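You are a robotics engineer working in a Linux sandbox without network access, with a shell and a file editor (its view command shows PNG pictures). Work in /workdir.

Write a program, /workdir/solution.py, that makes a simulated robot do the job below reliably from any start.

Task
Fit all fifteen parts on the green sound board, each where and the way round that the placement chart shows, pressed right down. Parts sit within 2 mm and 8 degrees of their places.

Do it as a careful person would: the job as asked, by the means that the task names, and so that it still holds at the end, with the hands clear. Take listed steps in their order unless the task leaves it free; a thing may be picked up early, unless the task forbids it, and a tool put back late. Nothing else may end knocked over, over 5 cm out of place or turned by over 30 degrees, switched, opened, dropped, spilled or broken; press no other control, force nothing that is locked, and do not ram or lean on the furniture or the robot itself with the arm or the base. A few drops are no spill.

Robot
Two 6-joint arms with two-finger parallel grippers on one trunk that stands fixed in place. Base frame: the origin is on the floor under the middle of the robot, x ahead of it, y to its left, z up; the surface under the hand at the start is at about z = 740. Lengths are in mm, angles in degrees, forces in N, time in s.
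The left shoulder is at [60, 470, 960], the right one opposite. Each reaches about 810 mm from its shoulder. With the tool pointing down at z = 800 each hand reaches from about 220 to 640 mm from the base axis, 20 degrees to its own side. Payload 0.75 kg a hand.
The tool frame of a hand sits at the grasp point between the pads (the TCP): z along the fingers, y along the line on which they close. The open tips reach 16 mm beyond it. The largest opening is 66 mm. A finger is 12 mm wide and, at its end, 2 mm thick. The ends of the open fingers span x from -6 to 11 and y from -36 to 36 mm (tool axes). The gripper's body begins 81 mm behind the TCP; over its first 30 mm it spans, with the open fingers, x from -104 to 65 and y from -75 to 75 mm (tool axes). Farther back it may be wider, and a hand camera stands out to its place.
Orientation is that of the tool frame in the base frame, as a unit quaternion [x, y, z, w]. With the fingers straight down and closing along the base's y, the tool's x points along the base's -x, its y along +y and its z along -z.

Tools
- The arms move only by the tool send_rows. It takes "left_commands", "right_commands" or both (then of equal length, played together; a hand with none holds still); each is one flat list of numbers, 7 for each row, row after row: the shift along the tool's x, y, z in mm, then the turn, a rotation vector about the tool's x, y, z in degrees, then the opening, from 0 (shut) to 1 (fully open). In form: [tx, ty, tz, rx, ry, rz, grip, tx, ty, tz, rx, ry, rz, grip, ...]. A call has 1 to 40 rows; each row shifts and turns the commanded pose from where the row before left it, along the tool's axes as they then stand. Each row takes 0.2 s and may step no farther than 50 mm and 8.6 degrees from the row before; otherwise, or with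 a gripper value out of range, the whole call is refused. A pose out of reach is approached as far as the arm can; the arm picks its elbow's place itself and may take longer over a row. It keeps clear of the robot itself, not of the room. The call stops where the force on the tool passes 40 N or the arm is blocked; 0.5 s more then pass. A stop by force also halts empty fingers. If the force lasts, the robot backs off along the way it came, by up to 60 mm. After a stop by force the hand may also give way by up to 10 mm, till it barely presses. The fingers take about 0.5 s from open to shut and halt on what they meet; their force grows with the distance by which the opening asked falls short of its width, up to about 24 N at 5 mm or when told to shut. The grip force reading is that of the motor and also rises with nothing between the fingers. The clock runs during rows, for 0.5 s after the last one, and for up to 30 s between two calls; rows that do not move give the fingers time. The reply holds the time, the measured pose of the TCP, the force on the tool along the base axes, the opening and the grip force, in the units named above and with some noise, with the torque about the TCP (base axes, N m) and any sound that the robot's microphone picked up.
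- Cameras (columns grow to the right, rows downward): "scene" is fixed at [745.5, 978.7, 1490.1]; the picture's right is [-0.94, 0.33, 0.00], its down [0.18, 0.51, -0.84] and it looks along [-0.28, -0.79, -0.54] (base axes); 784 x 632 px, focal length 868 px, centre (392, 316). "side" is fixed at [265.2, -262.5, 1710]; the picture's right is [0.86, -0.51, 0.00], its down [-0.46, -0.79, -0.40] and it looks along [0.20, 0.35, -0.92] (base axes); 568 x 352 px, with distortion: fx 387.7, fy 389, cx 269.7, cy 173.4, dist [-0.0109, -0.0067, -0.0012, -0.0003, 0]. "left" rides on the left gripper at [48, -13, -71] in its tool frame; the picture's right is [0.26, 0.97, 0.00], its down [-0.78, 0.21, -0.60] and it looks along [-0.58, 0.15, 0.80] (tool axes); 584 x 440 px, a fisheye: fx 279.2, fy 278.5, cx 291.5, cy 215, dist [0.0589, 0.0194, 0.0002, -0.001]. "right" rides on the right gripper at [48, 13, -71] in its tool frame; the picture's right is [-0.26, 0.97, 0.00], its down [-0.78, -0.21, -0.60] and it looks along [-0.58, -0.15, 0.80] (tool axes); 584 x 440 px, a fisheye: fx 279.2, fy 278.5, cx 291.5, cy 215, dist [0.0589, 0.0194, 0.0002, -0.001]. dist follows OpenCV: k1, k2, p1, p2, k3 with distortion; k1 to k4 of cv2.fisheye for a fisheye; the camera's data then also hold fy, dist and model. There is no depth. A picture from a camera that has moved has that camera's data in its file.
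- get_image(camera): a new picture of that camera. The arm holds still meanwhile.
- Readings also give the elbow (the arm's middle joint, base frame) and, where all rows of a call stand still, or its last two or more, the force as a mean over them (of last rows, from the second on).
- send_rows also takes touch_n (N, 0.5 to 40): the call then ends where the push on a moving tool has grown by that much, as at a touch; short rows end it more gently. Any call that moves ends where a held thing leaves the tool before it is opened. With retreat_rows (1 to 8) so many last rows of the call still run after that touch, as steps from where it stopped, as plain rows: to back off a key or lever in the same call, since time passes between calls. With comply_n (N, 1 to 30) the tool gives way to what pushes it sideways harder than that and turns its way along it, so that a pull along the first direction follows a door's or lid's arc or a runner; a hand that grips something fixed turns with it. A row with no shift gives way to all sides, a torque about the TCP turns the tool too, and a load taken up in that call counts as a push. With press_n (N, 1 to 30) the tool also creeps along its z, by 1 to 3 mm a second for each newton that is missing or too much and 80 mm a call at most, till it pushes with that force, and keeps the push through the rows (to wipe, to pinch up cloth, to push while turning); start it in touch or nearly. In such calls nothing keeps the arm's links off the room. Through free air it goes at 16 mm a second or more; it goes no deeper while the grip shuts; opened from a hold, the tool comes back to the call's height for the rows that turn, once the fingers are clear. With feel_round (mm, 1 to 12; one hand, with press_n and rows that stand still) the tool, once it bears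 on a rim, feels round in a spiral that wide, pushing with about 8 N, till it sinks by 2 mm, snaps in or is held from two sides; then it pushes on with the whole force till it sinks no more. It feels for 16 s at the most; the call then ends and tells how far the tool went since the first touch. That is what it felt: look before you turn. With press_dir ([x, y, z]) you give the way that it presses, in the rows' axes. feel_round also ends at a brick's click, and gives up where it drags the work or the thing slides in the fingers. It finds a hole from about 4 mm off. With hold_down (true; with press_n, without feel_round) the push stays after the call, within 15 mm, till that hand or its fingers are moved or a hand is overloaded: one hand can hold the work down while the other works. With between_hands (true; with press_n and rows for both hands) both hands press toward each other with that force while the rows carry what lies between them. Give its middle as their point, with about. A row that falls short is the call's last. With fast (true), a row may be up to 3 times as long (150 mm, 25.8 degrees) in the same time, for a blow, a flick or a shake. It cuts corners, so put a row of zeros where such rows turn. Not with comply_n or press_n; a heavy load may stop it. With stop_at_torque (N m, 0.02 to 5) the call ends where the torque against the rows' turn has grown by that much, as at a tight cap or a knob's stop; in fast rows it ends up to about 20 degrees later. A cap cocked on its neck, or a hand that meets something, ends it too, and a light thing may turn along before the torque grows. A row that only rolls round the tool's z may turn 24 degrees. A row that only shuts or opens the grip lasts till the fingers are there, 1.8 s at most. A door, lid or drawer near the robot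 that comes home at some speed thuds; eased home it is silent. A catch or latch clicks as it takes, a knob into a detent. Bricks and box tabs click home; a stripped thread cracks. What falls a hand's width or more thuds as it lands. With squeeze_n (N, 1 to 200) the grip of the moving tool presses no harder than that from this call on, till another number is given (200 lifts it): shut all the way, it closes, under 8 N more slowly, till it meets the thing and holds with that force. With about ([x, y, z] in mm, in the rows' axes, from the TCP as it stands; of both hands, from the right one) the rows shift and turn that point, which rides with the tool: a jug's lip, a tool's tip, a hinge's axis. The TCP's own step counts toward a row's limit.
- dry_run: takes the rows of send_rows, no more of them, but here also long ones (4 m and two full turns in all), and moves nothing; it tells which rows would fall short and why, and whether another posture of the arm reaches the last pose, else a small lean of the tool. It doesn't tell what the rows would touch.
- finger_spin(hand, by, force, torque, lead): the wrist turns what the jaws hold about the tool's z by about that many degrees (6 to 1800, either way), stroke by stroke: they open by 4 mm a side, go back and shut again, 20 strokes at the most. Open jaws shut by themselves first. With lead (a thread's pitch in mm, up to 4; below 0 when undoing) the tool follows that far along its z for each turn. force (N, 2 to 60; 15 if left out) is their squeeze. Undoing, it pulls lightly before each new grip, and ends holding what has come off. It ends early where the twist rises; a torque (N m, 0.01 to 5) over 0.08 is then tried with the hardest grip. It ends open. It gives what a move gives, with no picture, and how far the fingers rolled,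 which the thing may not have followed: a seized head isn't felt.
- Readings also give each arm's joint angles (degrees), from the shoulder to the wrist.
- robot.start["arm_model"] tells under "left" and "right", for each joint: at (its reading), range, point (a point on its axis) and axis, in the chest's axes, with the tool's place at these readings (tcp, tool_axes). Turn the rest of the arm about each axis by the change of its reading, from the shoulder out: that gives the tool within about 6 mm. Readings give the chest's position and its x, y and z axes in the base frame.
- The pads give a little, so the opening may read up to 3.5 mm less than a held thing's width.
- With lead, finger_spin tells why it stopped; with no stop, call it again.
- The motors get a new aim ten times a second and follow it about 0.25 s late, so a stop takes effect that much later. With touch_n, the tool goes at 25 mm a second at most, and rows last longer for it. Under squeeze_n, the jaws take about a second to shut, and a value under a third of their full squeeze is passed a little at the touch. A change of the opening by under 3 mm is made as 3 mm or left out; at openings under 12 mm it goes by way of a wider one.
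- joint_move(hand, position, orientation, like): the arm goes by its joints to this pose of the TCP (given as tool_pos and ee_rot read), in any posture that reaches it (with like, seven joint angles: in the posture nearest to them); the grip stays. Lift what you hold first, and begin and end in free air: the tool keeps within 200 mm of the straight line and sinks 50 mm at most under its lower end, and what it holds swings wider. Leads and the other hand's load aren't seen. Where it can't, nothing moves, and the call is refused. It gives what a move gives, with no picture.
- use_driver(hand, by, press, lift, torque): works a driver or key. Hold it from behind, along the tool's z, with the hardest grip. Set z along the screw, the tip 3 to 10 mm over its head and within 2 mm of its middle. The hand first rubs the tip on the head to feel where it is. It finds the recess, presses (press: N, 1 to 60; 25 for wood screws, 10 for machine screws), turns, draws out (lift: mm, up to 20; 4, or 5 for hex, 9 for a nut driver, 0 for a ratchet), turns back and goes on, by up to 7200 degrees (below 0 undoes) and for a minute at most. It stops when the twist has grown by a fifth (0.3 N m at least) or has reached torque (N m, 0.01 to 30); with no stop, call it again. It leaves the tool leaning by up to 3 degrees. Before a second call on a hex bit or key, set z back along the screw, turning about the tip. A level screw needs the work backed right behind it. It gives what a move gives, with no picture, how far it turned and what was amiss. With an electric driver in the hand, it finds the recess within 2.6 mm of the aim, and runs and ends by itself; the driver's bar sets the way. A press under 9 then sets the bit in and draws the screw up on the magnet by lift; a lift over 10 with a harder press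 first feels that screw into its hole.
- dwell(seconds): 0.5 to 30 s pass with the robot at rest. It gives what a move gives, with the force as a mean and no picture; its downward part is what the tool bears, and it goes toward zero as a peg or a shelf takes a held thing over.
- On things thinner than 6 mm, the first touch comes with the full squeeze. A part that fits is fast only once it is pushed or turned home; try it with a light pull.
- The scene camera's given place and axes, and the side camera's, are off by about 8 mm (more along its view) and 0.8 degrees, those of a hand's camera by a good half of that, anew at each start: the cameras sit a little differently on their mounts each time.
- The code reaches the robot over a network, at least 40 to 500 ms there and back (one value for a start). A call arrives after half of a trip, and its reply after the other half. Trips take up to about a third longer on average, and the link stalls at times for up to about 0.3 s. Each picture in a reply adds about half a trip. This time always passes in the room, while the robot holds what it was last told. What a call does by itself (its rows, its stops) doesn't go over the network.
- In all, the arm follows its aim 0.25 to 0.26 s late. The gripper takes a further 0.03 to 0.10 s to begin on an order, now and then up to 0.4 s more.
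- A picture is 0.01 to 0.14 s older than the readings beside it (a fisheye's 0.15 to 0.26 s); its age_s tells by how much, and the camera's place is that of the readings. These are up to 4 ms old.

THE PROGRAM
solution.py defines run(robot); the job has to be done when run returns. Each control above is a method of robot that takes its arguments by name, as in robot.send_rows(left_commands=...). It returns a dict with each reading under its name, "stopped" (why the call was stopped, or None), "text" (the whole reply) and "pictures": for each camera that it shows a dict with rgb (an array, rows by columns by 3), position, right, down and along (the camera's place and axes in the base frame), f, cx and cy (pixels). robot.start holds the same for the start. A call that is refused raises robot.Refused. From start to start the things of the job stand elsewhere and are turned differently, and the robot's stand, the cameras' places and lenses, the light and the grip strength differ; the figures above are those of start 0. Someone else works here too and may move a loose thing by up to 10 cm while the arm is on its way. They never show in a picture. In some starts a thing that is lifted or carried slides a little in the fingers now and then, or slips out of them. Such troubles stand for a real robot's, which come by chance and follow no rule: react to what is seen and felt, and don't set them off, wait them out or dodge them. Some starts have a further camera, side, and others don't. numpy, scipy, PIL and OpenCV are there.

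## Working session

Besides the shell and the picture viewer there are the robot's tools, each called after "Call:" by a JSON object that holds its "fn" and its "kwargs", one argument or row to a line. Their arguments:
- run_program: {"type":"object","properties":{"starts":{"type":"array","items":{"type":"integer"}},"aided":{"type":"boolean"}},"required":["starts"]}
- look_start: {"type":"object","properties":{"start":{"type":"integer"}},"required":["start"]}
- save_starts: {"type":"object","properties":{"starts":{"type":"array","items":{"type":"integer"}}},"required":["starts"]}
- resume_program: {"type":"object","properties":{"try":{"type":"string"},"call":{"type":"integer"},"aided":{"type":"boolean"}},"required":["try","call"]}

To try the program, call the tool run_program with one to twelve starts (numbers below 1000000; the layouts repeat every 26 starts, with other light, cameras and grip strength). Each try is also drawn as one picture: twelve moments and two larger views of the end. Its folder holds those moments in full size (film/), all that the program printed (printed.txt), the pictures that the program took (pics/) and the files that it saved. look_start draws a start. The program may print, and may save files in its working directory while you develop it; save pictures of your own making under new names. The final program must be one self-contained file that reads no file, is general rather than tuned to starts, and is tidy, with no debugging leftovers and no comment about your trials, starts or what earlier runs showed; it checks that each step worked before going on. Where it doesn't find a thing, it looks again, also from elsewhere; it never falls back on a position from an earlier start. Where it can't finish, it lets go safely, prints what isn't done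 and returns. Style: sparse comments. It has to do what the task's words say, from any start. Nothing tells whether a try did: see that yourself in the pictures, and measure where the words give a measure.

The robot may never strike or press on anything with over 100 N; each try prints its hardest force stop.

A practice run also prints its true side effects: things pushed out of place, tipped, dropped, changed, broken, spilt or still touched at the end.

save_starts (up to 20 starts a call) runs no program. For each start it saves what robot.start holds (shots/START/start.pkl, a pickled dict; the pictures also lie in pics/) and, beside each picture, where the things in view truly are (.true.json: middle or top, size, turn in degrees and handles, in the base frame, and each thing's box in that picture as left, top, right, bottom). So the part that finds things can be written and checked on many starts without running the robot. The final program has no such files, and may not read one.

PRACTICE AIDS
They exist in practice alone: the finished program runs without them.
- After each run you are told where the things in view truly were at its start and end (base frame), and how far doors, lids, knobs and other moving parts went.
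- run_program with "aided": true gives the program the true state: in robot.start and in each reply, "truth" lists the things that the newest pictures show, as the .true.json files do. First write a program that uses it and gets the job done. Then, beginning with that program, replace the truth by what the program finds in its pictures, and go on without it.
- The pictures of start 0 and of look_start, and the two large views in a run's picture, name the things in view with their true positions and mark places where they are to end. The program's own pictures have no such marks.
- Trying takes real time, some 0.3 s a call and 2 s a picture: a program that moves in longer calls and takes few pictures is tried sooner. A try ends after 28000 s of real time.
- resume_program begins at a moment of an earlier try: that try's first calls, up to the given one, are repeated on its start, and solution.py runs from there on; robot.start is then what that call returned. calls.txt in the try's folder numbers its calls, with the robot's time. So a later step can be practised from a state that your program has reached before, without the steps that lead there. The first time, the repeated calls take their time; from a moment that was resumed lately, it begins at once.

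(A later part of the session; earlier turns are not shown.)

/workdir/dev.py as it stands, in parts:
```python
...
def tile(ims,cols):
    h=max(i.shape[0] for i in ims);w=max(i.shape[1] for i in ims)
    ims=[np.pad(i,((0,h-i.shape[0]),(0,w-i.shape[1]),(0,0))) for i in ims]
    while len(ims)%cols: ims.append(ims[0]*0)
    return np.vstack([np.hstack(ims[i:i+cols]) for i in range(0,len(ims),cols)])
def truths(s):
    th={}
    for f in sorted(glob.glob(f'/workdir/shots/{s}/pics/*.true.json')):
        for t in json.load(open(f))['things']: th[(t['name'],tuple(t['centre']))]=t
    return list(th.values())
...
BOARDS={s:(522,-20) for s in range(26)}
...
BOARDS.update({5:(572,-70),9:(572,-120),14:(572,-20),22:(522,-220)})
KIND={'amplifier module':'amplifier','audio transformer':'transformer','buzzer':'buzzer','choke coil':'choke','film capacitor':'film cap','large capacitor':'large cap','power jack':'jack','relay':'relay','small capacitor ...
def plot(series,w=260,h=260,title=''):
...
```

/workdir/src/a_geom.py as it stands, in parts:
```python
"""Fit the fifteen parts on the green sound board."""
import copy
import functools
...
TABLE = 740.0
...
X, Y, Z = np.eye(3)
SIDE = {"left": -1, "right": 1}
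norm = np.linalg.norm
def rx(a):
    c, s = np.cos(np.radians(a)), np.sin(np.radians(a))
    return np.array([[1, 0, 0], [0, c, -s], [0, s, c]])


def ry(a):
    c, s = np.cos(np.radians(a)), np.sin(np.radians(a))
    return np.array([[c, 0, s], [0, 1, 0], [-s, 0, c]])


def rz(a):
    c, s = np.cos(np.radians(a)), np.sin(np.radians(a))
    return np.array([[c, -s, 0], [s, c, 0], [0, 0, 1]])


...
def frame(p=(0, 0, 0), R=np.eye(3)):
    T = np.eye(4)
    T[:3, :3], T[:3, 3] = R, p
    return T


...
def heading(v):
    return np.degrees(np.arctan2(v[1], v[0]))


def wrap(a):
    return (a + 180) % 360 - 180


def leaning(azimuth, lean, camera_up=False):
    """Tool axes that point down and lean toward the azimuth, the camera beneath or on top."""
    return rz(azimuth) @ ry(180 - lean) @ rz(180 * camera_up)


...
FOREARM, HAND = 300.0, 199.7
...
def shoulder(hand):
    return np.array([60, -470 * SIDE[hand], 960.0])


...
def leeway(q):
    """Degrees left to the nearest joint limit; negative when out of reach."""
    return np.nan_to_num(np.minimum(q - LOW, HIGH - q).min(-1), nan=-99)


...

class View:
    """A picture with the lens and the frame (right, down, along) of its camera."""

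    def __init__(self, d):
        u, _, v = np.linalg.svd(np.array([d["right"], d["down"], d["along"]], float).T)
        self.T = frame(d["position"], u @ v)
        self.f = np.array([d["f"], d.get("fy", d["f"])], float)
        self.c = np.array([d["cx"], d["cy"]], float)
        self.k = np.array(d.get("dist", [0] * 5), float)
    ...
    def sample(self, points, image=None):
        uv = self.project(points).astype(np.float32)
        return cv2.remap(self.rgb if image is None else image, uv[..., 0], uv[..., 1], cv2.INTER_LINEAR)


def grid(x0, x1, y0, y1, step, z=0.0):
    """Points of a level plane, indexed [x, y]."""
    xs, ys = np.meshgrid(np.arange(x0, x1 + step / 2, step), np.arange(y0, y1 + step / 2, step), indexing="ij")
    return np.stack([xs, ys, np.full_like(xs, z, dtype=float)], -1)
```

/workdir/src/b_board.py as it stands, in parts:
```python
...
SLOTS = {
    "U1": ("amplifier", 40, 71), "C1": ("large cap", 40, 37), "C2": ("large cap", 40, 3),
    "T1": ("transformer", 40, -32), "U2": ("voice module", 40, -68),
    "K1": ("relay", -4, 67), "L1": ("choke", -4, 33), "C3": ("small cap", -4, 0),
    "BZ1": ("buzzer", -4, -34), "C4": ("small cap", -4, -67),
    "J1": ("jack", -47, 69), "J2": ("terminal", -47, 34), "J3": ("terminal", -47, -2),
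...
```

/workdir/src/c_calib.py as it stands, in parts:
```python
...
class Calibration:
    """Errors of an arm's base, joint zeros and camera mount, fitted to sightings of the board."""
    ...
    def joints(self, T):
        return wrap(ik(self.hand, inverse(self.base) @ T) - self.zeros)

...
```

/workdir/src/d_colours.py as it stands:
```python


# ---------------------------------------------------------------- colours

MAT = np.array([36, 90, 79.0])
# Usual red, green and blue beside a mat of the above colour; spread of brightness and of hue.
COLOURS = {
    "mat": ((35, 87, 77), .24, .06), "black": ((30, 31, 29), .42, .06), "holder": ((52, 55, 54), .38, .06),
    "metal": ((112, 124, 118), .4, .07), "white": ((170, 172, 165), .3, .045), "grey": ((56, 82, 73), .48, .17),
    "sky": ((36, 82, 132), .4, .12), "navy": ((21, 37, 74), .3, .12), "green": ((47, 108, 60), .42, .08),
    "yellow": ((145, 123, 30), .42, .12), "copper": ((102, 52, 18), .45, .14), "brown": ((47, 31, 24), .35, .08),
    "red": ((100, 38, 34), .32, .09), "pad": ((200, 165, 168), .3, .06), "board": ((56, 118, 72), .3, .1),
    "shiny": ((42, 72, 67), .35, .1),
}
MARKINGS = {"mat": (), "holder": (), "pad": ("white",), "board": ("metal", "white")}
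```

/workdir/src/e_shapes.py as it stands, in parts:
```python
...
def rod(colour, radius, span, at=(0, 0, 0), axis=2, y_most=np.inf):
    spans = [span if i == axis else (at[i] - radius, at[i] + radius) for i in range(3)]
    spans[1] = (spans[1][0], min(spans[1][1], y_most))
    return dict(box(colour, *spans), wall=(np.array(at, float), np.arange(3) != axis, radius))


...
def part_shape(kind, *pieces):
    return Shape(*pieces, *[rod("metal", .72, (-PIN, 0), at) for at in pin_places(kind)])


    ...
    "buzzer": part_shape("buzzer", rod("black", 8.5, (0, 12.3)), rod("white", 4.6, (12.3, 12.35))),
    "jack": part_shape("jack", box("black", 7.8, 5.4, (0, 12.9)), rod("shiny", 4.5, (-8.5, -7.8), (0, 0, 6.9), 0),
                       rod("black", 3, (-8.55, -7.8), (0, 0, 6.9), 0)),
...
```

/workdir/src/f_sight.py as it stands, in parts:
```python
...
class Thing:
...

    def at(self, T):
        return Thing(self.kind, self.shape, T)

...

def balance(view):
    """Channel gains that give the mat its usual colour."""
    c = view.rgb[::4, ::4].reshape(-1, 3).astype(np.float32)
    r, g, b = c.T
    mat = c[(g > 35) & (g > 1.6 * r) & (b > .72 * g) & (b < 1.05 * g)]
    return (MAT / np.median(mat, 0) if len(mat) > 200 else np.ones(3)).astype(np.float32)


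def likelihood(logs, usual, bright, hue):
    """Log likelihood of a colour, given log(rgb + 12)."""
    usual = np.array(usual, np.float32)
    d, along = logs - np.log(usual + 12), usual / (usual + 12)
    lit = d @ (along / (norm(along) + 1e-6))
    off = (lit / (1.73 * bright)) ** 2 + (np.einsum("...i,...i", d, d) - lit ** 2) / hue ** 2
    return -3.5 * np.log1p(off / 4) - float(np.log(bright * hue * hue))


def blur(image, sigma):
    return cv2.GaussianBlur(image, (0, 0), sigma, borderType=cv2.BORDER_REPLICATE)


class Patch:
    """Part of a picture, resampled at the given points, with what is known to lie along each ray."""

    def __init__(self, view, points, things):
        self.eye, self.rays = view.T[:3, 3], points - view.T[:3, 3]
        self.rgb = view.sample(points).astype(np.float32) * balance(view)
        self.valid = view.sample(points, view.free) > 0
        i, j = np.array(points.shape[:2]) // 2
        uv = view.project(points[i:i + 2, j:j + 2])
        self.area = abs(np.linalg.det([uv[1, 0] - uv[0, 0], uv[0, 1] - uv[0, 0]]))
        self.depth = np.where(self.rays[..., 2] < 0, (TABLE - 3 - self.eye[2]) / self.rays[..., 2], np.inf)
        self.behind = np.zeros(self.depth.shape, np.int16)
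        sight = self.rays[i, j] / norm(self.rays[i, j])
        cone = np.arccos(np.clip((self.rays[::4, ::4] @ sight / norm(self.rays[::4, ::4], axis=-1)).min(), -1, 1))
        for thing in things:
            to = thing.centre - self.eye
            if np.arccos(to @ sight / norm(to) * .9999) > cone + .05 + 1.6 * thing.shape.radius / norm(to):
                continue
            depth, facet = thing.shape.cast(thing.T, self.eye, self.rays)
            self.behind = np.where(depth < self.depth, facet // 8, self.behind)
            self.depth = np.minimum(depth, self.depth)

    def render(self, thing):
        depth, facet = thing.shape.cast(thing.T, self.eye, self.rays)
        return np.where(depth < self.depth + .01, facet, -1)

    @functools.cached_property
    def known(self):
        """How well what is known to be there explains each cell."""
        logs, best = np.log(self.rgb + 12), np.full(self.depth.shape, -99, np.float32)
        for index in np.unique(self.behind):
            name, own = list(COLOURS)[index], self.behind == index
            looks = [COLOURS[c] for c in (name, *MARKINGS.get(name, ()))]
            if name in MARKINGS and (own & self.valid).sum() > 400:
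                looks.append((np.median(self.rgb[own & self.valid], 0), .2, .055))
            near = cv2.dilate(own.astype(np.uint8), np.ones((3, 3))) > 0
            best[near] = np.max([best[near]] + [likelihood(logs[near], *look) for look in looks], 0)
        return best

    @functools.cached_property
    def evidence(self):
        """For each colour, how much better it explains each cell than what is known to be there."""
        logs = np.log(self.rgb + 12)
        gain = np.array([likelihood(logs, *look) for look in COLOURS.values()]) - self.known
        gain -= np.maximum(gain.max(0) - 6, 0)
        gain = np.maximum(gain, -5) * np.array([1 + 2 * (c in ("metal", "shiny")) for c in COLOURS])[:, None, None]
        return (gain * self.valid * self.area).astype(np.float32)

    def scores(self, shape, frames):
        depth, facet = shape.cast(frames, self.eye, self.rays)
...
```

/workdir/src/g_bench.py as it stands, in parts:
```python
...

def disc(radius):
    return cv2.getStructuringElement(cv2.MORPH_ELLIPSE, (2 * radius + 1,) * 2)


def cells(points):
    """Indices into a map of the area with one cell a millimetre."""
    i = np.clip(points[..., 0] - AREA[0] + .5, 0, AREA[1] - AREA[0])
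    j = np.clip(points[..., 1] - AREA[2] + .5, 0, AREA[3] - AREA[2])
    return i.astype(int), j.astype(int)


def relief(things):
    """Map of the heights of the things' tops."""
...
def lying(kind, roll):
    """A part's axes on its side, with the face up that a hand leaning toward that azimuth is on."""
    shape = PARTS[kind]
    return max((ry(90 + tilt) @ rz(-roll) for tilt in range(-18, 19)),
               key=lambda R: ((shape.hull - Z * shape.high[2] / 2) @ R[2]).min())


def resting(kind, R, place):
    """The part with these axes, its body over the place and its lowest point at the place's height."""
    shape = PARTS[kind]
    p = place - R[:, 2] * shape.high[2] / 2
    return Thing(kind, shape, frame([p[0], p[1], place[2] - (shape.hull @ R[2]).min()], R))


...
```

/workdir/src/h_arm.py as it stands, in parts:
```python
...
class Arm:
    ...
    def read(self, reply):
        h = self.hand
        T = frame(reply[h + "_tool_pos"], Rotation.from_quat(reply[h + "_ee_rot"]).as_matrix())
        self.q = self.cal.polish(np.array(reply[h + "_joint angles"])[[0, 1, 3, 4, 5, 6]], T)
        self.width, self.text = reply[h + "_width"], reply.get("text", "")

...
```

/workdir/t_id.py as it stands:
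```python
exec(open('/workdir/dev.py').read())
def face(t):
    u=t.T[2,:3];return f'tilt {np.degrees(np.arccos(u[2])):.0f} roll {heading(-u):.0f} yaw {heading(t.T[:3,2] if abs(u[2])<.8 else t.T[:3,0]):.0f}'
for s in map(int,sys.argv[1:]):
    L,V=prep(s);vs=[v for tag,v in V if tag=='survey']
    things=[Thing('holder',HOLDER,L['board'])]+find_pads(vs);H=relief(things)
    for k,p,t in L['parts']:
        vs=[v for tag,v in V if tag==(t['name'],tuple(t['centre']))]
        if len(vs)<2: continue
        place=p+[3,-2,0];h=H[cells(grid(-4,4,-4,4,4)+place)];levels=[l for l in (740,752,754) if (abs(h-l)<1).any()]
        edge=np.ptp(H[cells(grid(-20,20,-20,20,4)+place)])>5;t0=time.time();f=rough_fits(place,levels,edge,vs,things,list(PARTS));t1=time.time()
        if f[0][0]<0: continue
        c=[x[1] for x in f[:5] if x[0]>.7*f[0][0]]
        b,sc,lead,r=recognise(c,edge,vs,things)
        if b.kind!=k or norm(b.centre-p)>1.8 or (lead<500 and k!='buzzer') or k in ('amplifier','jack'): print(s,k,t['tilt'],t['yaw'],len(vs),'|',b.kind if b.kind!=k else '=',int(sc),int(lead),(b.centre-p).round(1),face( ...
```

View /tmp/m.png

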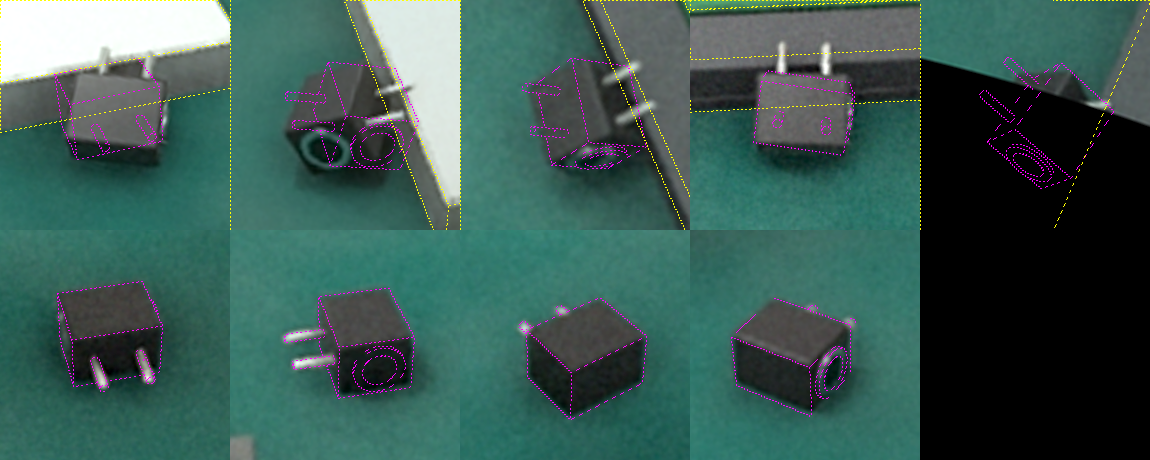

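```bash
cd /workdir && python - <<'EOF'
s=open('src/f_sight.py').read()
s=s.replace('''        gain = np.maximum(gain, -5) * np.array([1 + 2 * (c in ("metal", "shiny")) for c in COLOURS])[:, None, None]
        return (gain * self.valid * self.area).astype(np.float32)''','''        gain = np.maximum(gain, -5)
        gain[list(COLOURS).index("metal")] = np.clip(36 * self.ridges - 12, -6, 16) * (self.behind != list(COLOURS).index("pad"))
        return (gain * self.valid * self.area).astype(np.float32)''')
s=s.replace('''        self.valid = view.sample(points, view.free) > 0
''','''        self.valid, self.ridges = view.sample(points, view.free) > 0, view.sample(points, view.ridges)
''')
s=s.replace('''view.sample(points).astype(np.float32) * balance(view)''','''view.sample(points) * view.gains''')
a=s.index('def balance');b=s.index('def likelihood')
s=s[:a]+s[b:]
open('src/f_sight.py','w').write(s)
s=open('src/a_geom.py').read()
s=s.replace('''    def at(self, T):
        other = copy.copy(self)''','''    @functools.cached_property
    def gains(self):
        """What gives the mat its usual colour."""
        c = self.rgb[::4, ::4].reshape(-1, 3).astype(np.float32)
        r, g, b = c.T
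        mat = c[(g > 35) & (g > 1.6 * r) & (b > .72 * g) & (b < 1.05 * g)]
        return (MAT / np.median(mat, 0) if len(mat) > 200 else np.ones(3)).astype(np.float32)

    @functools.cached_property
    def ridges(self):
        """How much thin bright things, such as pins, stand out."""
        light = np.log(blur((self.rgb * self.gains).mean(2), .7) + 15)
        return cv2.dilate(cv2.morphologyEx(light, cv2.MORPH_TOPHAT, disc(4)), np.ones((2, 2)))

    def at(self, T):
        other = copy.copy(self)''')
s=s.replace('''class View:''','''def blur(image, sigma):
    return cv2.GaussianBlur(image, (0, 0), sigma, borderType=cv2.BORDER_REPLICATE)


def disc(radius):
    return cv2.getStructuringElement(cv2.MORPH_ELLIPSE, (2 * radius + 1,) * 2)


class View:''')
s=s.replace('cv2.dilate(cv2.morphologyEx(light, cv2.MORPH_TOPHAT, disc(4)), np.ones((2, 2)))','cv2.dilate(cv2.morphologyEx(light, cv2.MORPH_TOPHAT, disc(4)), disc(1))')
open('src/a_geom.py','w').write(s)
s=open('src/f_sight.py').read()
a=s.index('def blur');b=s.index('class Patch');s=s[:a]+s[b:]
open('src/f_sight.py','w').write(s)
s=open('src/g_bench.py').read()
a=s.index('def disc');b=s.index('def cells');s=s[:a]+s[b:]
s=s.replace('balance(view)','view.gains')
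open('src/g_bench.py','w').write(s)
s=open('src/d_colours.py').read()
s=s.replace('    "shiny": ((42, 72, 67), .35, .1),\n','');open('src/d_colours.py','w').write(s)
s=open('src/e_shapes.py').read()
s=s.replace('rod("shiny"','rod("metal"');open('src/e_shapes.py','w').write(s)
s=open('dev.py').read().replace('balance(view)','view.gains');open('dev.py','w').write(s)
EOF
export OMP_NUM_THREADS=1; python t_id.py 13 4 > /tmp/a.txt & python t_id.py 22 9 2 > /tmp/b.txt; wait; cat /tmp/a.txt /tmp/b.txt
```

```text
13 jack 116 155.0 2 | = 7174 868 [-0.6 -0.4  1.1] tilt 116 roll 90 yaw 155 | vs = tilt 24 roll 88 yaw 64 2.1 2.5
13 terminal 0 87.0 2 | = 8514 414 [ 0.  -0.4  1.1] tilt 2 roll -18 yaw 177 | vs = tilt 2 roll 162 yaw -3 2.1 5.0
13 choke 90 -108.0 2 | = 12389 51 [ 0.5 -0.   0.7] tilt 91 roll -90 yaw 72 | vs = tilt 91 roll -168 yaw 73 1.3 3.9
13 amplifier 105 -145.0 2 | = 21980 2195 [-0.4  0.7 -0.6] tilt 107 roll 179 yaw 125 | vs = tilt 93 roll -0 yaw 130 1.4 5.1
4 jack 119 174.0 3 | buzzer 5421 167 [ 1.  -0.5  0.6] tilt 124 roll 164 yaw 173 | vs = tilt 114 roll 89 yaw 176 3.2 7.3
4 amplifier 105 -3.0 3 | = 39912 1207 [-0.4  0.  -0.1] tilt 107 roll -179 yaw -93 | vs = tilt 98 roll 2 yaw -93 2.0 6.3
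22 jack 90 144.0 2 | = 11401 834 [0.6 0.5 1.4] tilt 92 roll 90 yaw -36 | vs = tilt 92 roll -90 yaw -36 1.4 2.6
22 amplifier 105 83.0 2 | = 23460 1793 [-0.1  0.  -0.6] tilt 107 roll 180 yaw -6 | vs = tilt 96 roll -0 yaw -5 1.5 4.7
9 jack 90 6.0 2 | = 9470 1236 [ 0.4 -0.2  0.4] tilt 92 roll 89 yaw -174 | vs = tilt 92 roll -89 yaw -172 1.6 4.3
9 terminal 90 140.0 3 | = 16737 2920 [ 0.9  1.5 -1.2] tilt 92 roll -178 yaw 52 | vs = tilt 90 roll 179 yaw 142 2.1 4.5
9 choke 90 -26.0 2 | = 12361 267 [-0.1 -0.4  1.3] tilt 91 roll 86 yaw 155 | vs = tilt 91 roll -178 yaw 155 1.6 3.3
9 small cap 90 -62.0 2 | = 12307 3296 [ 0.4 -0.7  1.7] tilt 91 roll 91 yaw 116 | vs = tilt 87 roll 89 yaw -65 1.5 3.2
9 amplifier 105 30.0 2 | = 27250 1482 [ 0.4  0.5 -1.2] tilt 107 roll -180 yaw -60 | vs = tilt 92 roll 2 yaw -68 1.4 5.4
2 terminal 90 -168.0 2 | = 12226 2126 [-0.8  2.  -0.6] tilt 91 roll -179 yaw 103 | vs = tilt 90 roll 179 yaw -167 1.5 2.2
2 terminal 90 68.0 2 | = 14022 2408 [-1.6  0.9 -0.3] tilt 91 roll -179 yaw -22 | vs = tilt 91 roll 1 yaw -22 1.5 1.5
2 film cap 90 81.0 2 | = 17799 2949 [-0.4 -2.1  0.8] tilt 91 roll 1 yaw -10 | vs = tilt 90 roll 179 yaw 170 1.5 1.7
```

```bash
cd /workdir && cat > src/i_plan.py <<'EOF'


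# ---------------------------------------------------------------- planning

TIP = np.array([2, 0, 16.0])
HOVER = 26.0
REGRASP = 2.0


def gripper_points():
    """Points on the shut gripper, how they move with the opening, and the room that each wants beneath it."""
    points, depths = [], [-75, -48, -20, 0, 16]
    for z in (16, 13, 10, 6, 2, -3, -8, -14, -20, -27, -34, -41, -48, -57, -66, -75):
        low, high, inner, outer = (np.interp(z, depths, row) for row in (
            [-31, -29, -19, -11, -3.5], [29, 28, 16, 11.5, 7.5], [6, 5, 3, 1, 0], [26, 26, 19, 9, 1.5]))
        ring = [(x, outer) for x in np.linspace(low, high, int((high - low) / 7) + 2)]
        ring += [(x, y) for x in (low, high) for y in np.linspace(inner, outer, int(outer / 8) + 2)[:-1]]
        points += [(x, side * y, z, side / 2) for x, y in ring for side in (-1, 1)]
    for xs, ys, zs in (((-21, 21), np.linspace(-77, 77, 14), (-102, -74)), ((43, 65), (-26, -13, 0, 13, 26), (-95, -72)),
                       ((-104, -80, -60), (-24, -12, 0, 12, 24), (-95,)), ((-116,), (-24, -12, 0, 12, 24), (-105, -143)),
                       ((-45, 45), (-30, -10, 10, 30), (-130, -165, -200))):
        points += [(x, y, z, 0) for x, y, z in itertools.product(xs, ys, zs)]
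    points = np.array(points, np.float32)
    return points[:, :3], points[:, 3:] * Y.astype(np.float32), np.interp(points[:, 2], [-60, 10], [5, 1])


class Space:
    """Tells where a gripper has room, coming from straight above."""

    POINTS, SPREAD, BENEATH = gripper_points()
    # Spare opening, room to the sides, and the cost of making do with them.
    FITS = ((7, 4, 0), (5, 2, .35), (3.5, 1, 1))

    def __init__(self, heights):
        self.heights, self.grown = heights, {}

    def room(self, poses, openings, side):
        """The least height of each gripper over what lies within side of it."""
        if side not in self.grown:
            self.grown[side] = cv2.dilate(self.heights, disc(side))
        poses, openings = poses.astype(np.float32), np.broadcast_to(openings, len(poses)).astype(np.float32)
        least = np.empty(len(poses))
        for i in range(0, len(poses), 500):
            T, opening = poses[i:i + 500], openings[i:i + 500, None, None]
            points = (self.POINTS + opening * self.SPREAD) @ T[:, :3, :3].swapaxes(1, 2) + T[:, None, :3, 3]
            least[i:i + 500] = (points[..., 2] - self.BENEATH - self.grown[side][cells(points)]).min(1)
        return least

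    def costs(self, arms, poses, widths):
        """For each arm and pose the cost of gripping or letting go there, and for each pose the opening."""
        keys = np.round(np.c_[poses[:, :3, 1:3].reshape(-1, 6) * 40, poses[:, :3, 3] * 2, widths] + .123)
        _, first, back = np.unique(keys @ np.sqrt(np.arange(2, 12) + np.pi), return_index=True, return_inverse=True)
        poses, widths, raised = poses[first], widths[first], poses[first]
        raised[:, 2, 3] += HOVER
        free = np.array([np.minimum(leeway(arm.cal.joints(poses)), leeway(arm.cal.joints(raised))) for arm in arms])
        tight, openings = np.full(len(poses), np.inf), np.zeros(len(poses))
        left = np.flatnonzero((free > 2).any(0) & (poses[:, 2, 2] < -.5))
        for spare, side, cost in self.FITS:
            opening = np.maximum(widths[left] + spare, 12.5)
            fits = self.room(poses[left], opening, side) >= 0
            tight[left[fits]], openings[left[fits]] = cost, opening[fits]
            left = left[~fits]
        return (np.where(free > 2, np.maximum(1 - free / 14, 0) * .7, np.inf) + tight)[:, back], openings[back]

    def open_spots(self, middle):
        """Free places on the mat, near the given one, to set a part down."""
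        points = grid(290, 500, -420, 320, 10, TABLE)
        clear = cv2.distanceTransform((self.heights < TABLE + 1).astype(np.uint8), cv2.DIST_L2, 5)[cells(points)]
        merit = np.where(clear > 32, np.minimum(clear, 75) - .16 * norm(points - middle, axis=-1), -np.inf)
        spots = []
        while len(spots) < 5 and merit.max() > -np.inf:
            spots.append(points[np.unravel_index(merit.argmax(), merit.shape)])
            merit[norm(points - spots[-1], axis=-1) < 55] = -np.inf
        return spots


@functools.lru_cache(16)
def grasps(kind, offset):
    """Tool frames in the part's frame, and for each the width held, a cost, and its azimuth."""
    shape, found = PARTS[kind], []
    tall = shape.high[2]
    for azimuth in range(offset, 360, 15 if kind in ROUND else 90):
        up, width = lying(kind, azimuth)[2], np.ptp(shape.hull @ rz(azimuth)[:, 1])
        table = (up, (shape.hull @ up).min() + 1.35)
        for lean, camera_up in itertools.product((22, 30, 38, 45, 52, 70, 90, 110, 128, 135, 142), (0, 1)):
            R = leaning(azimuth, lean, camera_up)
            usual = max(tall / 2 + 3 * R[2, 2], 5.5)
            for height in [usual] + [tall - 9] * int(lean < 60 and tall - 9 > usual + 2):
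                def deepest(normal, floor):
                    return (height * normal[2] - 5.5 * abs(normal @ R[:, 0]) - floor) / max(-normal @ R[:, 2], .01)
                standing = min(6, deepest(Z, 2) if lean < 90 else deepest(-Z, 1.35 - tall))
                depths = [min(standing, deepest(*table))]
                for depth in depths + [standing] * int(standing > depths[0] + 1.5):
                    cost = .08 * max(3 - depth, 0) + .02 * (height - usual) + .25 * (lean < 60 and not camera_up)
                    if depth > -3.6:
                        found.append((frame(height * Z + depth * R[:, 2] - R @ TIP, R), width, cost, azimuth))
    return [np.array(column) for column in zip(*found)]


def stagings(kind, frames, azimuths, spots):
    """Poses of the part, by spot, yaw and rest, and the pairs of rest and grasp that suit each other."""
    rolls = np.unique(azimuths)
    rests = [lying(kind, roll) for roll in rolls] + [rx(180)] * (kind != "voice module")
    rests = np.array([resting(kind, R, 0 * Z).T for R in rests])
    tools = rests[:, None] @ frames
    suit = (tools[..., 2, 2] < -.55) & (abs(tools[..., 2, 1]) < .02) & (tools[..., 2, :3] @ TIP + tools[..., 2, 3] > 1)
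    places = np.array([[frame(spot, rz(yaw)) for yaw in range(0, 360, 15)] for spot in spots])
    return places[:, :, None] @ rests, *np.nonzero(suit)


Step = collections.namedtuple("Step", "cost arm grasp opening goal release last")


def plan(arms, space, part, seat):
    """The first pick and place on the cheapest way to seat the part; None when there is no way."""
    kind = part.kind
    frames, widths, fees, azimuths = grasps(kind, int(heading(-part.T[2, :3]) + .5) % 15 if kind in ROUND else 0)
    pick, openings = space.costs(arms, part.T @ frames, widths)
    pick = pick + fees + 2 * abs((part.T @ frames)[:, 2, 1])
    seats = np.array([seat] + [seat @ frame(R=rz(180))] * (kind in EITHER_WAY))
    seating, releases = zip(*(space.costs(arms, T @ frames, widths) for T in seats))
    finish = onward = np.min(seating, 0)
    spots = space.open_spots([370, seat[1, 3] / 3, TABLE])
    if REGRASP < (pick + finish).min() and spots and np.isfinite(pick).any():
        poses, rest, grasp = stagings(kind, frames, azimuths, spots)
        tools = poses[:, :, rest] @ frames[grasp]
        hold, let_go = space.costs(arms, tools.reshape(-1, 4, 4), np.tile(widths[grasp], tools.shape[0] * 24))
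        hold, let_go = hold.reshape(len(arms), *tools.shape[:3]), let_go.reshape(tools.shape[:3])
        for _ in range(3):
            taken = (hold + fees[grasp] + onward[:, None, None, grasp]).min(0)
            value = np.stack([taken[..., rest == r].min(-1, initial=np.inf) for r in range(poses.shape[2])], -1)
            # A part seldom lands just as meant, so its neighbours in yaw count too.
            value = value + sum(np.minimum(np.roll(value, k, 1), value + 2) for k in (-1, 1)) * .15
            put = hold + value[..., rest] / 1.3 + REGRASP + .02 * np.arange(len(spots))[:, None, None]
            onward = finish.copy()
            np.minimum.at(onward.T, grasp, put.min((1, 2)).T)
    a, g = np.unravel_index((pick + onward).argmin(), pick.shape)
    cost = pick[a, g] + onward[a, g]
    if np.isinf(cost):
        return None
    if onward[a, g] == finish[a, g]:
        k = np.argmin([s[a, g] for s in seating])
        return Step(cost, arms[a], frames[g], openings[g], seats[k], releases[k][g], True)
    i, j, h = np.unravel_index(np.where(grasp == g, put[a], np.inf).argmin(), put[a].shape)
    return Step(cost, arms[a], frames[g], openings[g], poses[i, j, rest[h]], let_go[i, j, h], False)
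EOF
sed -i 's/^import copy$/import collections\nimport copy/' src/a_geom.py
cat > t_plan.py <<'EOF'
exec(open('/workdir/dev.py').read())
class FA:
    def __init__(s,h): s.hand=h;s.cal=Calibration(h)
arms=[FA('left'),FA('right')]
ORDER=sys.argv[1].split(',')
def layout(s):
    b=np.r_[BOARDS[s],754.];B=frame(b)
    fixed=[Thing('holder',HOLDER,B)]+[Thing('pad',PAD,frame([b[0],b[1]+d,740])) for d in (190,-190)]
    H=relief(fixed);parts=[]
    for t in truths(s):
        if t['name'] not in KIND: continue
        k=KIND[t['name']];p=np.array(t['centre']);sh=PARTS[k]
        if t['tilt']<45: R=rz(t['yaw']+90);T=frame(p-R@sh.middle,R)
        else:
            roll=90 if k in ROUND or k=='jack' else 180 if k in('terminal','amplifier') else 0
            hd=t['yaw']+(180 if roll==90 else -90)
            if t['tilt']>108:
                hd=max((hd,hd+180),key=lambda a:H[cells(p-rz(a)@X*11)]);R=rz(hd)@ry(t['tilt']-90)@lying(k,roll);T=frame(p-R@sh.middle,R)
            else:
                R=rz(hd)@lying(k,roll);T=frame(p-R@sh.middle,R);T[2,3]=resting(k,R,np.r_[p[:2],740]).T[2,3]
        parts.append(Thing(k,sh,T))
    P=grid(*AREA,1);d=np.minimum(P[...,0]-b[0]-145,215-abs(P[...,1]-b[1]));O=np.where(d>0,765+2.2*d,740)
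    d=np.minimum(P[...,1]-b[1]-385,95-abs(P[...,0]-b[0]));O=np.maximum(O,np.where(d>0,np.minimum(765+2.2*d,850),740))
    return B,fixed,parts,O.astype(np.float32)
for s in map(int,sys.argv[2:]):
    B,fixed,parts,O=layout(s);todo=list(ORDER);out=[];t0=time.time();steps=0
    while todo:
        for name in todo:
            k,x,y=SLOTS[name];seat=B@frame([x,y,0])
            def pl(p): return plan(arms,Space(np.maximum(O,relief(fixed+[q for q in parts if q is not p]))),p,seat)
            opts=[(st,p) for p in parts if p.kind==k for st in [pl(p)] if st]
            if opts: break
            out.append('('+name+')')
        else: break
        st,p=min(opts,key=lambda o:o[0].cost);txt=f'{name}:{st.cost:.1f}'
        for n in range(6):
            txt+=st.arm.hand[0];steps+=1;p.T=st.goal
            if st.last:
                T=st.goal@st.grasp;txt+=f'{heading(T[:3,2]):.0f}/{np.degrees(np.arccos(-T[2,2])):.0f}'+('' if T[2,0]>0 else 'v');break
            st=pl(p)
            if not st: txt+='!!';break
        parts.remove(p);fixed.append(p);todo.remove(name);out.append(txt)
    print(s,'LEFT' if todo else 'ok',todo or '',steps,f'{time.time()-t0:.0f}s',' '.join(out),flush=True)
EOF
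export OMP_NUM_THREADS=1; O=K1,L1,U1,C1,C2,T1,U2,J1,J2,C3,BZ1,C4,J3,C5,VR1; python t_plan.py $O 1 2 5 > /tmp/a.txt 2>&1 & python t_plan.py $O 22 9 14 > /tmp/b.txt 2>&1; wait; cat /tmp/a.txt /tmp/b.txt
```

```text
1 LEFT ['C4', 'VR1'] 22 11s K1:0.7r0/45 L1:0.6r90/45 U1:4.3rlr0/45 C1:0.6r90/45 C2:2.1rr90/38 T1:0.4r0/45 U2:0.0r90/22 J1:0.3r90/38 J2:6.5lllr90/38 C3:0.1r90/45 BZ1:0.5r91/45 (C4) J3:7.1rllr90/38 (C4) C5:1.1r0/45 (C4) (VR1)
2 LEFT ['C3', 'C4'] 28 17s K1:0.2l0/38 L1:2.4rl-90/45 U1:4.3rll0/45 C1:4.4lrr31/38 C2:1.0r90/52v T1:1.2r0/52v U2:0.5r0/30 J1:3.1lr90/45 J2:6.8lrrl-90/38 (C3) BZ1:4.3ll-75/45 (C3) (C4) J3:7.6lllr90/38 (C3) (C4) C5:2.4rr0/38 (C3) (C4) VR1:2.1lr0/45 (C3) (C4)
5 LEFT ['K1', 'U1', 'VR1'] 25 33s (K1) L1:4.3rr75/45 (K1) (U1) C1:4.4lrr31/38 (K1) (U1) C2:4.4rrr46/38 (K1) (U1) T1:2.5rr0/45 (K1) (U1) U2:0.5r0/30 (K1) (U1) J1:0.6r90/45 (K1) (U1) J2:4.6lrr0/38 (K1) (U1) C3:2.5rr90/45 (K1) (U1) BZ1:2.5lr2/38 (K1) (U1) C4:2.2rr90/38 (K1) (U1) J3:5.0llr90/38 (K1) (U1) C5:0.8r0/45v (K1) (U1) (VR1)
22 LEFT ['C2'] 27 18s K1:0.2r0/38 L1:2.5rr90/38 U1:6.1rrrr90/45 C1:0.0r90/52 (C2) T1:2.3rr0/52v (C2) U2:0.0r90/22 (C2) J1:2.6rr90/38 (C2) J2:4.6rrr90/38 (C2) C3:0.3r90/52v (C2) BZ1:0.8r1/30 (C2) C4:2.5lr90/45 (C2) J3:5.1rrr90/38 (C2) C5:2.6rr0/45v (C2) VR1:2.2rr0/52 (C2)
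9 LEFT ['C2', 'J1', 'VR1'] 23 16s K1:0.8r0/45 L1:0.4r90/38 U1:4.8rlr0/45 C1:4.7rrr61/45 (C2) T1:0.4r0/38 (C2) U2:0.5r0/22 (C2) (J1) J2:4.6rlr90/38 (C2) (J1) C3:0.2r90/45 (C2) (J1) BZ1:2.9lr-14/38 (C2) (J1) C4:2.3rr90/45 (C2) (J1) J3:4.9llr90/38 (C2) (J1) C5:2.6rr0/38 (C2) (J1) (VR1)
14 LEFT ['K1', 'C2', 'J1', 'C4'] 24 21s (K1) L1:3.2rl-75/45 (K1) U1:5.1rrl0/45 (K1) C1:4.9lrr31/52v (K1) (C2) T1:0.8r0/52v (K1) (C2) U2:0.9r0/38 (K1) (C2) (J1) J2:4.8lrl0/45 (K1) (C2) (J1) C3:6.4lrrr16/52 (K1) (C2) (J1) BZ1:0.4r76/38 (K1) (C2) (J1) (C4) J3:5.2llr90/38 (K1) (C2) (J1) (C4) C5:1.4r0/52v (K1) (C2) (J1) (C4) VR1:2.3lr0/45 (K1) (C2) (J1) (C4)
```

```bash
cd /workdir && cat > t_slots.py <<'EOF'
exec(open('/workdir/dev.py').read())
class FA:
    def __init__(s,h): s.hand=h;s.cal=Calibration(h)
arms=[FA('left'),FA('right')]
for b in [(522,-20),(572,-20),(572,-70),(522,-220)]:
    B=frame([*b,754]);hold=Thing('holder',HOLDER,B);seats={n:Thing(k,PARTS[k],B@frame([x,y,0])) for n,(k,x,y) in SLOTS.items()}
    print(b)
    for n,t in seats.items():
        G,w,fee,az=grasps(t.kind,0);txt=''
        for things in ([hold],[hold]+[o for o in seats.values() if o is not t]):
            c=Space(relief(things)).costs(arms,t.T@G,w)[0]
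            if t.kind in EITHER_WAY: c=np.minimum(c,Space(relief(things)).costs(arms,t.T@frame(R=rz(180))@G,w)[0][:,::1]*np.inf)
            th=np.degrees(np.arccos(-G[:,2,2]))
            for a in (0,1):
                ok=np.isfinite(c[a])&(th>35)
                if ok.any():
                    A=wrap(az[ok]);txt+=f' {"lr"[a]}[{A.min()},{A.max()}] {c[a][ok].min():.1f}'
            txt+=' |'
        print('  ',n,txt,end='' if list(seats).index(n)%2==0 else '\n')
    print()
EOF
python t_slots.py 2>&1 | grep -v -i warn
```

```text
  if t.kind in EITHER_WAY: c=np.minimum(c,Space(relief(things)).costs(arms,t.T@frame(R=rz(180))@G,w)[0][:,::1]*np.inf)
(522, -20)
   U1  l[-90,0] 0.1 | l[-90,0] 0.4 |   C1  l[-75,0] 0.0 r[15,75] 0.2 | l[-75,0] 0.7 r[15,15] 1.4 |
   C2  l[-75,-15] 0.2 r[0,90] 0.0 | l[-15,-15] 1.4 r[0,90] 0.1 |   T1  r[0,90] 0.1 | r[0,90] 0.4 |
   U2  r[0,90] 0.0 | r[0,90] 0.0 |   K1  l[-90,0] 0.0 | l[-90,0] 0.0 |
   L1  l[-90,0] 0.0 r[0,90] 0.0 | l[-90,0] 0.2 r[0,90] 0.1 |   C3  l[-90,0] 0.0 r[-15,105] 0.0 | l[-90,0] 0.1 r[-15,105] 0.0 |
   BZ1  l[-75,-15] 0.2 r[-15,105] 0.0 | r[-15,90] 0.0 |   C4  l[-75,-30] 0.4 r[-30,120] 0.0 | l[-60,-60] 0.5 r[-30,120] 0.0 |
   J1  l[-90,0] 0.0 r[0,90] 0.2 | l[-90,0] 0.0 r[0,90] 0.2 |   J2  l[-90,0] 0.0 r[0,90] 0.0 | l[-90,0] 0.0 r[0,90] 0.0 |
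   J3  l[-90,0] 0.0 r[0,90] 0.0 | l[-90,0] 0.0 r[0,90] 0.0 |   C5  l[-90,-90] 0.3 r[0,90] 0.0 | l[-90,-90] 1.4 r[0,90] 0.0 |
   VR1  l[-90,-90] 0.6 r[0,90] 0.0 | r[0,90] 0.0 |
(572, -20)
   U1  l[0,0] 0.5 | l[0,0] 0.8 |   C1  l[-60,-15] 0.3 r[30,30] 0.5 | l[-15,-15] 1.4 |
   C2  l[-30,-30] 0.6 r[15,60] 0.3 | r[15,60] 0.5 |   T1  r[0,0] 0.5 | r[0,0] 1.6 |
   U2  r[0,0] 0.1 | r[0,0] 0.1 |   K1  l[-90,0] 0.2 | l[-90,0] 0.2 |
   L1  l[-75,0] 0.1 r[15,75] 0.3 | l[-15,0] 0.6 r[15,15] 0.5 |   C3  l[-75,-15] 0.3 r[0,75] 0.1 | l[-75,-15] 0.5 r[0,75] 0.1 |
   BZ1  l[-60,-30] 0.5 r[-15,90] 0.0 | r[0,90] 0.2 |   C4  r[-15,90] 0.0 | r[-15,90] 0.0 |
   J1  l[-90,0] 0.0 | l[-90,0] 0.0 |   J2  l[-90,0] 0.2 r[0,90] 0.4 | l[-90,0] 0.2 r[0,90] 0.4 |
   J3  l[-90,0] 0.5 r[0,90] 0.1 | l[-90,0] 0.5 r[0,90] 0.1 |   C5  r[0,90] 0.0 | r[0,90] 0.0 |
   VR1  r[0,90] 0.0 | r[0,90] 0.0 |
(572, -70)
   U1  | |   C1  r[15,60] 0.3 | r[15,15] 1.3 |
   C2  r[0,75] 0.1 | r[0,75] 0.1 |   T1  r[0,0] 0.1 | r[0,0] 1.1 |
   U2  r[0,90] 0.0 | r[0,90] 0.0 |   K1  | |
   L1  l[-60,-30] 0.4 r[0,90] 0.0 | r[0,90] 0.0 |   C3  r[-15,90] 0.0 | r[-15,90] 0.0 |
   BZ1  r[-30,90] 0.0 | r[-15,90] 0.0 |   C4  r[-30,105] 0.0 | r[-30,105] 0.0 |
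   J1  l[-90,0] 0.3 r[0,90] 0.3 | l[-90,0] 0.3 r[0,90] 0.3 |   J2  l[-90,-90] 0.6 r[0,90] 0.0 | l[-90,-90] 0.6 r[0,90] 0.0 |
   J3  r[0,90] 0.0 | r[0,90] 0.0 |   C5  r[0,90] 0.0 | r[0,90] 0.0 |
   VR1  r[0,90] 0.0 | r[0,90] 0.0 |
(522, -220)
   U1  r[0,90] 0.0 | r[0,90] 0.0 |   C1  r[-45,105] 0.0 | r[-15,105] 0.0 |
   C2  r[-60,120] 0.0 | r[-15,120] 0.0 |   T1  r[0,90] 0.0 | r[0,90] 0.0 |
   U2  r[-90,90] 0.0 | r[-90,90] 0.0 |   K1  r[0,90] 0.0 | r[0,90] 0.0 |
   L1  r[-60,120] 0.0 | r[-15,90] 0.0 |   C3  r[-75,135] 0.0 | r[-75,120] 0.0 |
   BZ1  r[-60,120] 0.0 | r[-90,90] 0.0 |   C4  r[-105,150] 0.0 | r[-105,150] 0.0 |
   J1  r[0,90] 0.0 | r[0,90] 0.0 |   J2  r[-90,90] 0.0 | r[-90,90] 0.0 |
   J3  r[-90,90] 0.0 | r[-90,90] 0.0 |   C5  r[0,90] 0.0 | r[0,90] 0.0 |
   VR1  r[-180,90] 0.0 | r[-180,90] 0.0 |
```

```bash
cd /workdir && sed -i 's/(22, 30, 38, 45, 52, 70, 90,/(22, 30, 38, 45, 52, 60, 72, 90,/' src/i_plan.py && cat > t_dbg.py <<'EOF'
import sys;sys.argv=['', 'K1']
exec(open('/workdir/t_plan.py').read())
B=frame([572,-70,754]);S=Space(relief([Thing('holder',HOLDER,B)]))
for n in ('K1','U1'):
    k,x,y=SLOTS[n];G,w,fee,az=grasps(k,0);T=B@frame([x,y,0])@G;th=np.degrees(np.arccos(-G[:,2,2]))
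    for i in np.flatnonzero((az==0)&(th>44)&(th<75)&(G[:,2,0]<0)):
        print(n,round(th[i]),G[i,:3,3],[round(norm(T[i,:3,3]-T[i,:3,2]*HAND-shoulder(h))) for h in SIDE],S.room(T[i:i+1],w[i]+5,2))
for s,ks in ((1,('small cap','volume')),(2,('small cap',)),(22,('large cap',)),(9,('large cap','jack','volume')),(14,('relay','large cap','jack','small cap'))):
    B,fixed,parts,O=layout(s)
    for p in parts:
        if p.kind in ks:
            S=Space(np.maximum(O,relief(fixed)));G,w,fee,az=grasps(p.kind,0);c=S.costs(arms,p.T@G,w)[0]
            print(s,p.kind,(p.centre-B[:3,3]).round(),round(heading(p.T[:3,2])),np.isfinite(c).sum(1))
EOF
python t_dbg.py
```

```text
K1 45 [-9.91  0.   18.62] [594, 590] [1.]
K1 52 [-11.61   0.    17.76] [586, 581] [1.]
K1 60 [-13.31   0.    16.5 ] [579, 574] [1.]
K1 72 [-15.08   0.    14.08] [577, 572] [-16.49]
U1 45 [-8.24  0.   22.85] [619, 621] [5.23]
U1 45 [-5.66  0.   20.26] [621, 623] [2.65]
U1 45 [-8.24  0.   29.87] [619, 621] [12.25]
U1 45 [-5.66  0.   27.29] [621, 622] [9.67]
U1 52 [-9.21  0.   21.79] [610, 612] [5.03]
U1 52 [-6.65  0.   19.79] [612, 613] [3.03]
U1 52 [-9.21  0.   28.54] [609, 611] [11.78]
U1 52 [-6.65  0.   26.53] [611, 613] [9.77]
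U1 60 [-10.06   0.    20.52] [603, 604] [-4.68]
U1 60 [-7.66  0.   19.13] [605, 606] [-6.16]
U1 72 [-10.75   0.    18.57] [599, 601] [-26.]
U1 72 [-8.89  0.   17.97] [601, 602] [-26.6]
1 volume [93. 94. -7.] -69 [0 0]
1 small cap [-91. -11.  -7.] 58 [0 0]
1 small cap [-171. -180.   -7.] -41 [ 0 21]
2 small cap [ 58. 128.  -7.] 1 [0 0]
2 small cap [117.  86.  -7.] -118 [0 0]
22 large cap [ -46. -116.   -5.] 6 [0 0]
22 large cap [-120.   48.   -5.] -22 [ 0 19]
9 jack [ 155. -150.   -9.] -174 [0 0]
9 volume [  6. 120.  -7.] 57 [0 0]
9 large cap [-138.  -46.   -5.] 171 [ 0 20]
9 large cap [ 123. -265.   -5.] 96 [0 0]
14 jack [ -89. -127.   -9.] -136 [0 0]
14 relay [ 27. 119.  -6.] 47 [0 0]
14 small cap [-146.  142.   -7.] 170 [18  0]
14 small cap [  -8. -124.   -7.] 55 [0 0]
14 large cap [-215.  173.   -5.] -141 [23 10]
14 large cap [ 100. -183.   -5.] -179 [0 0]
```

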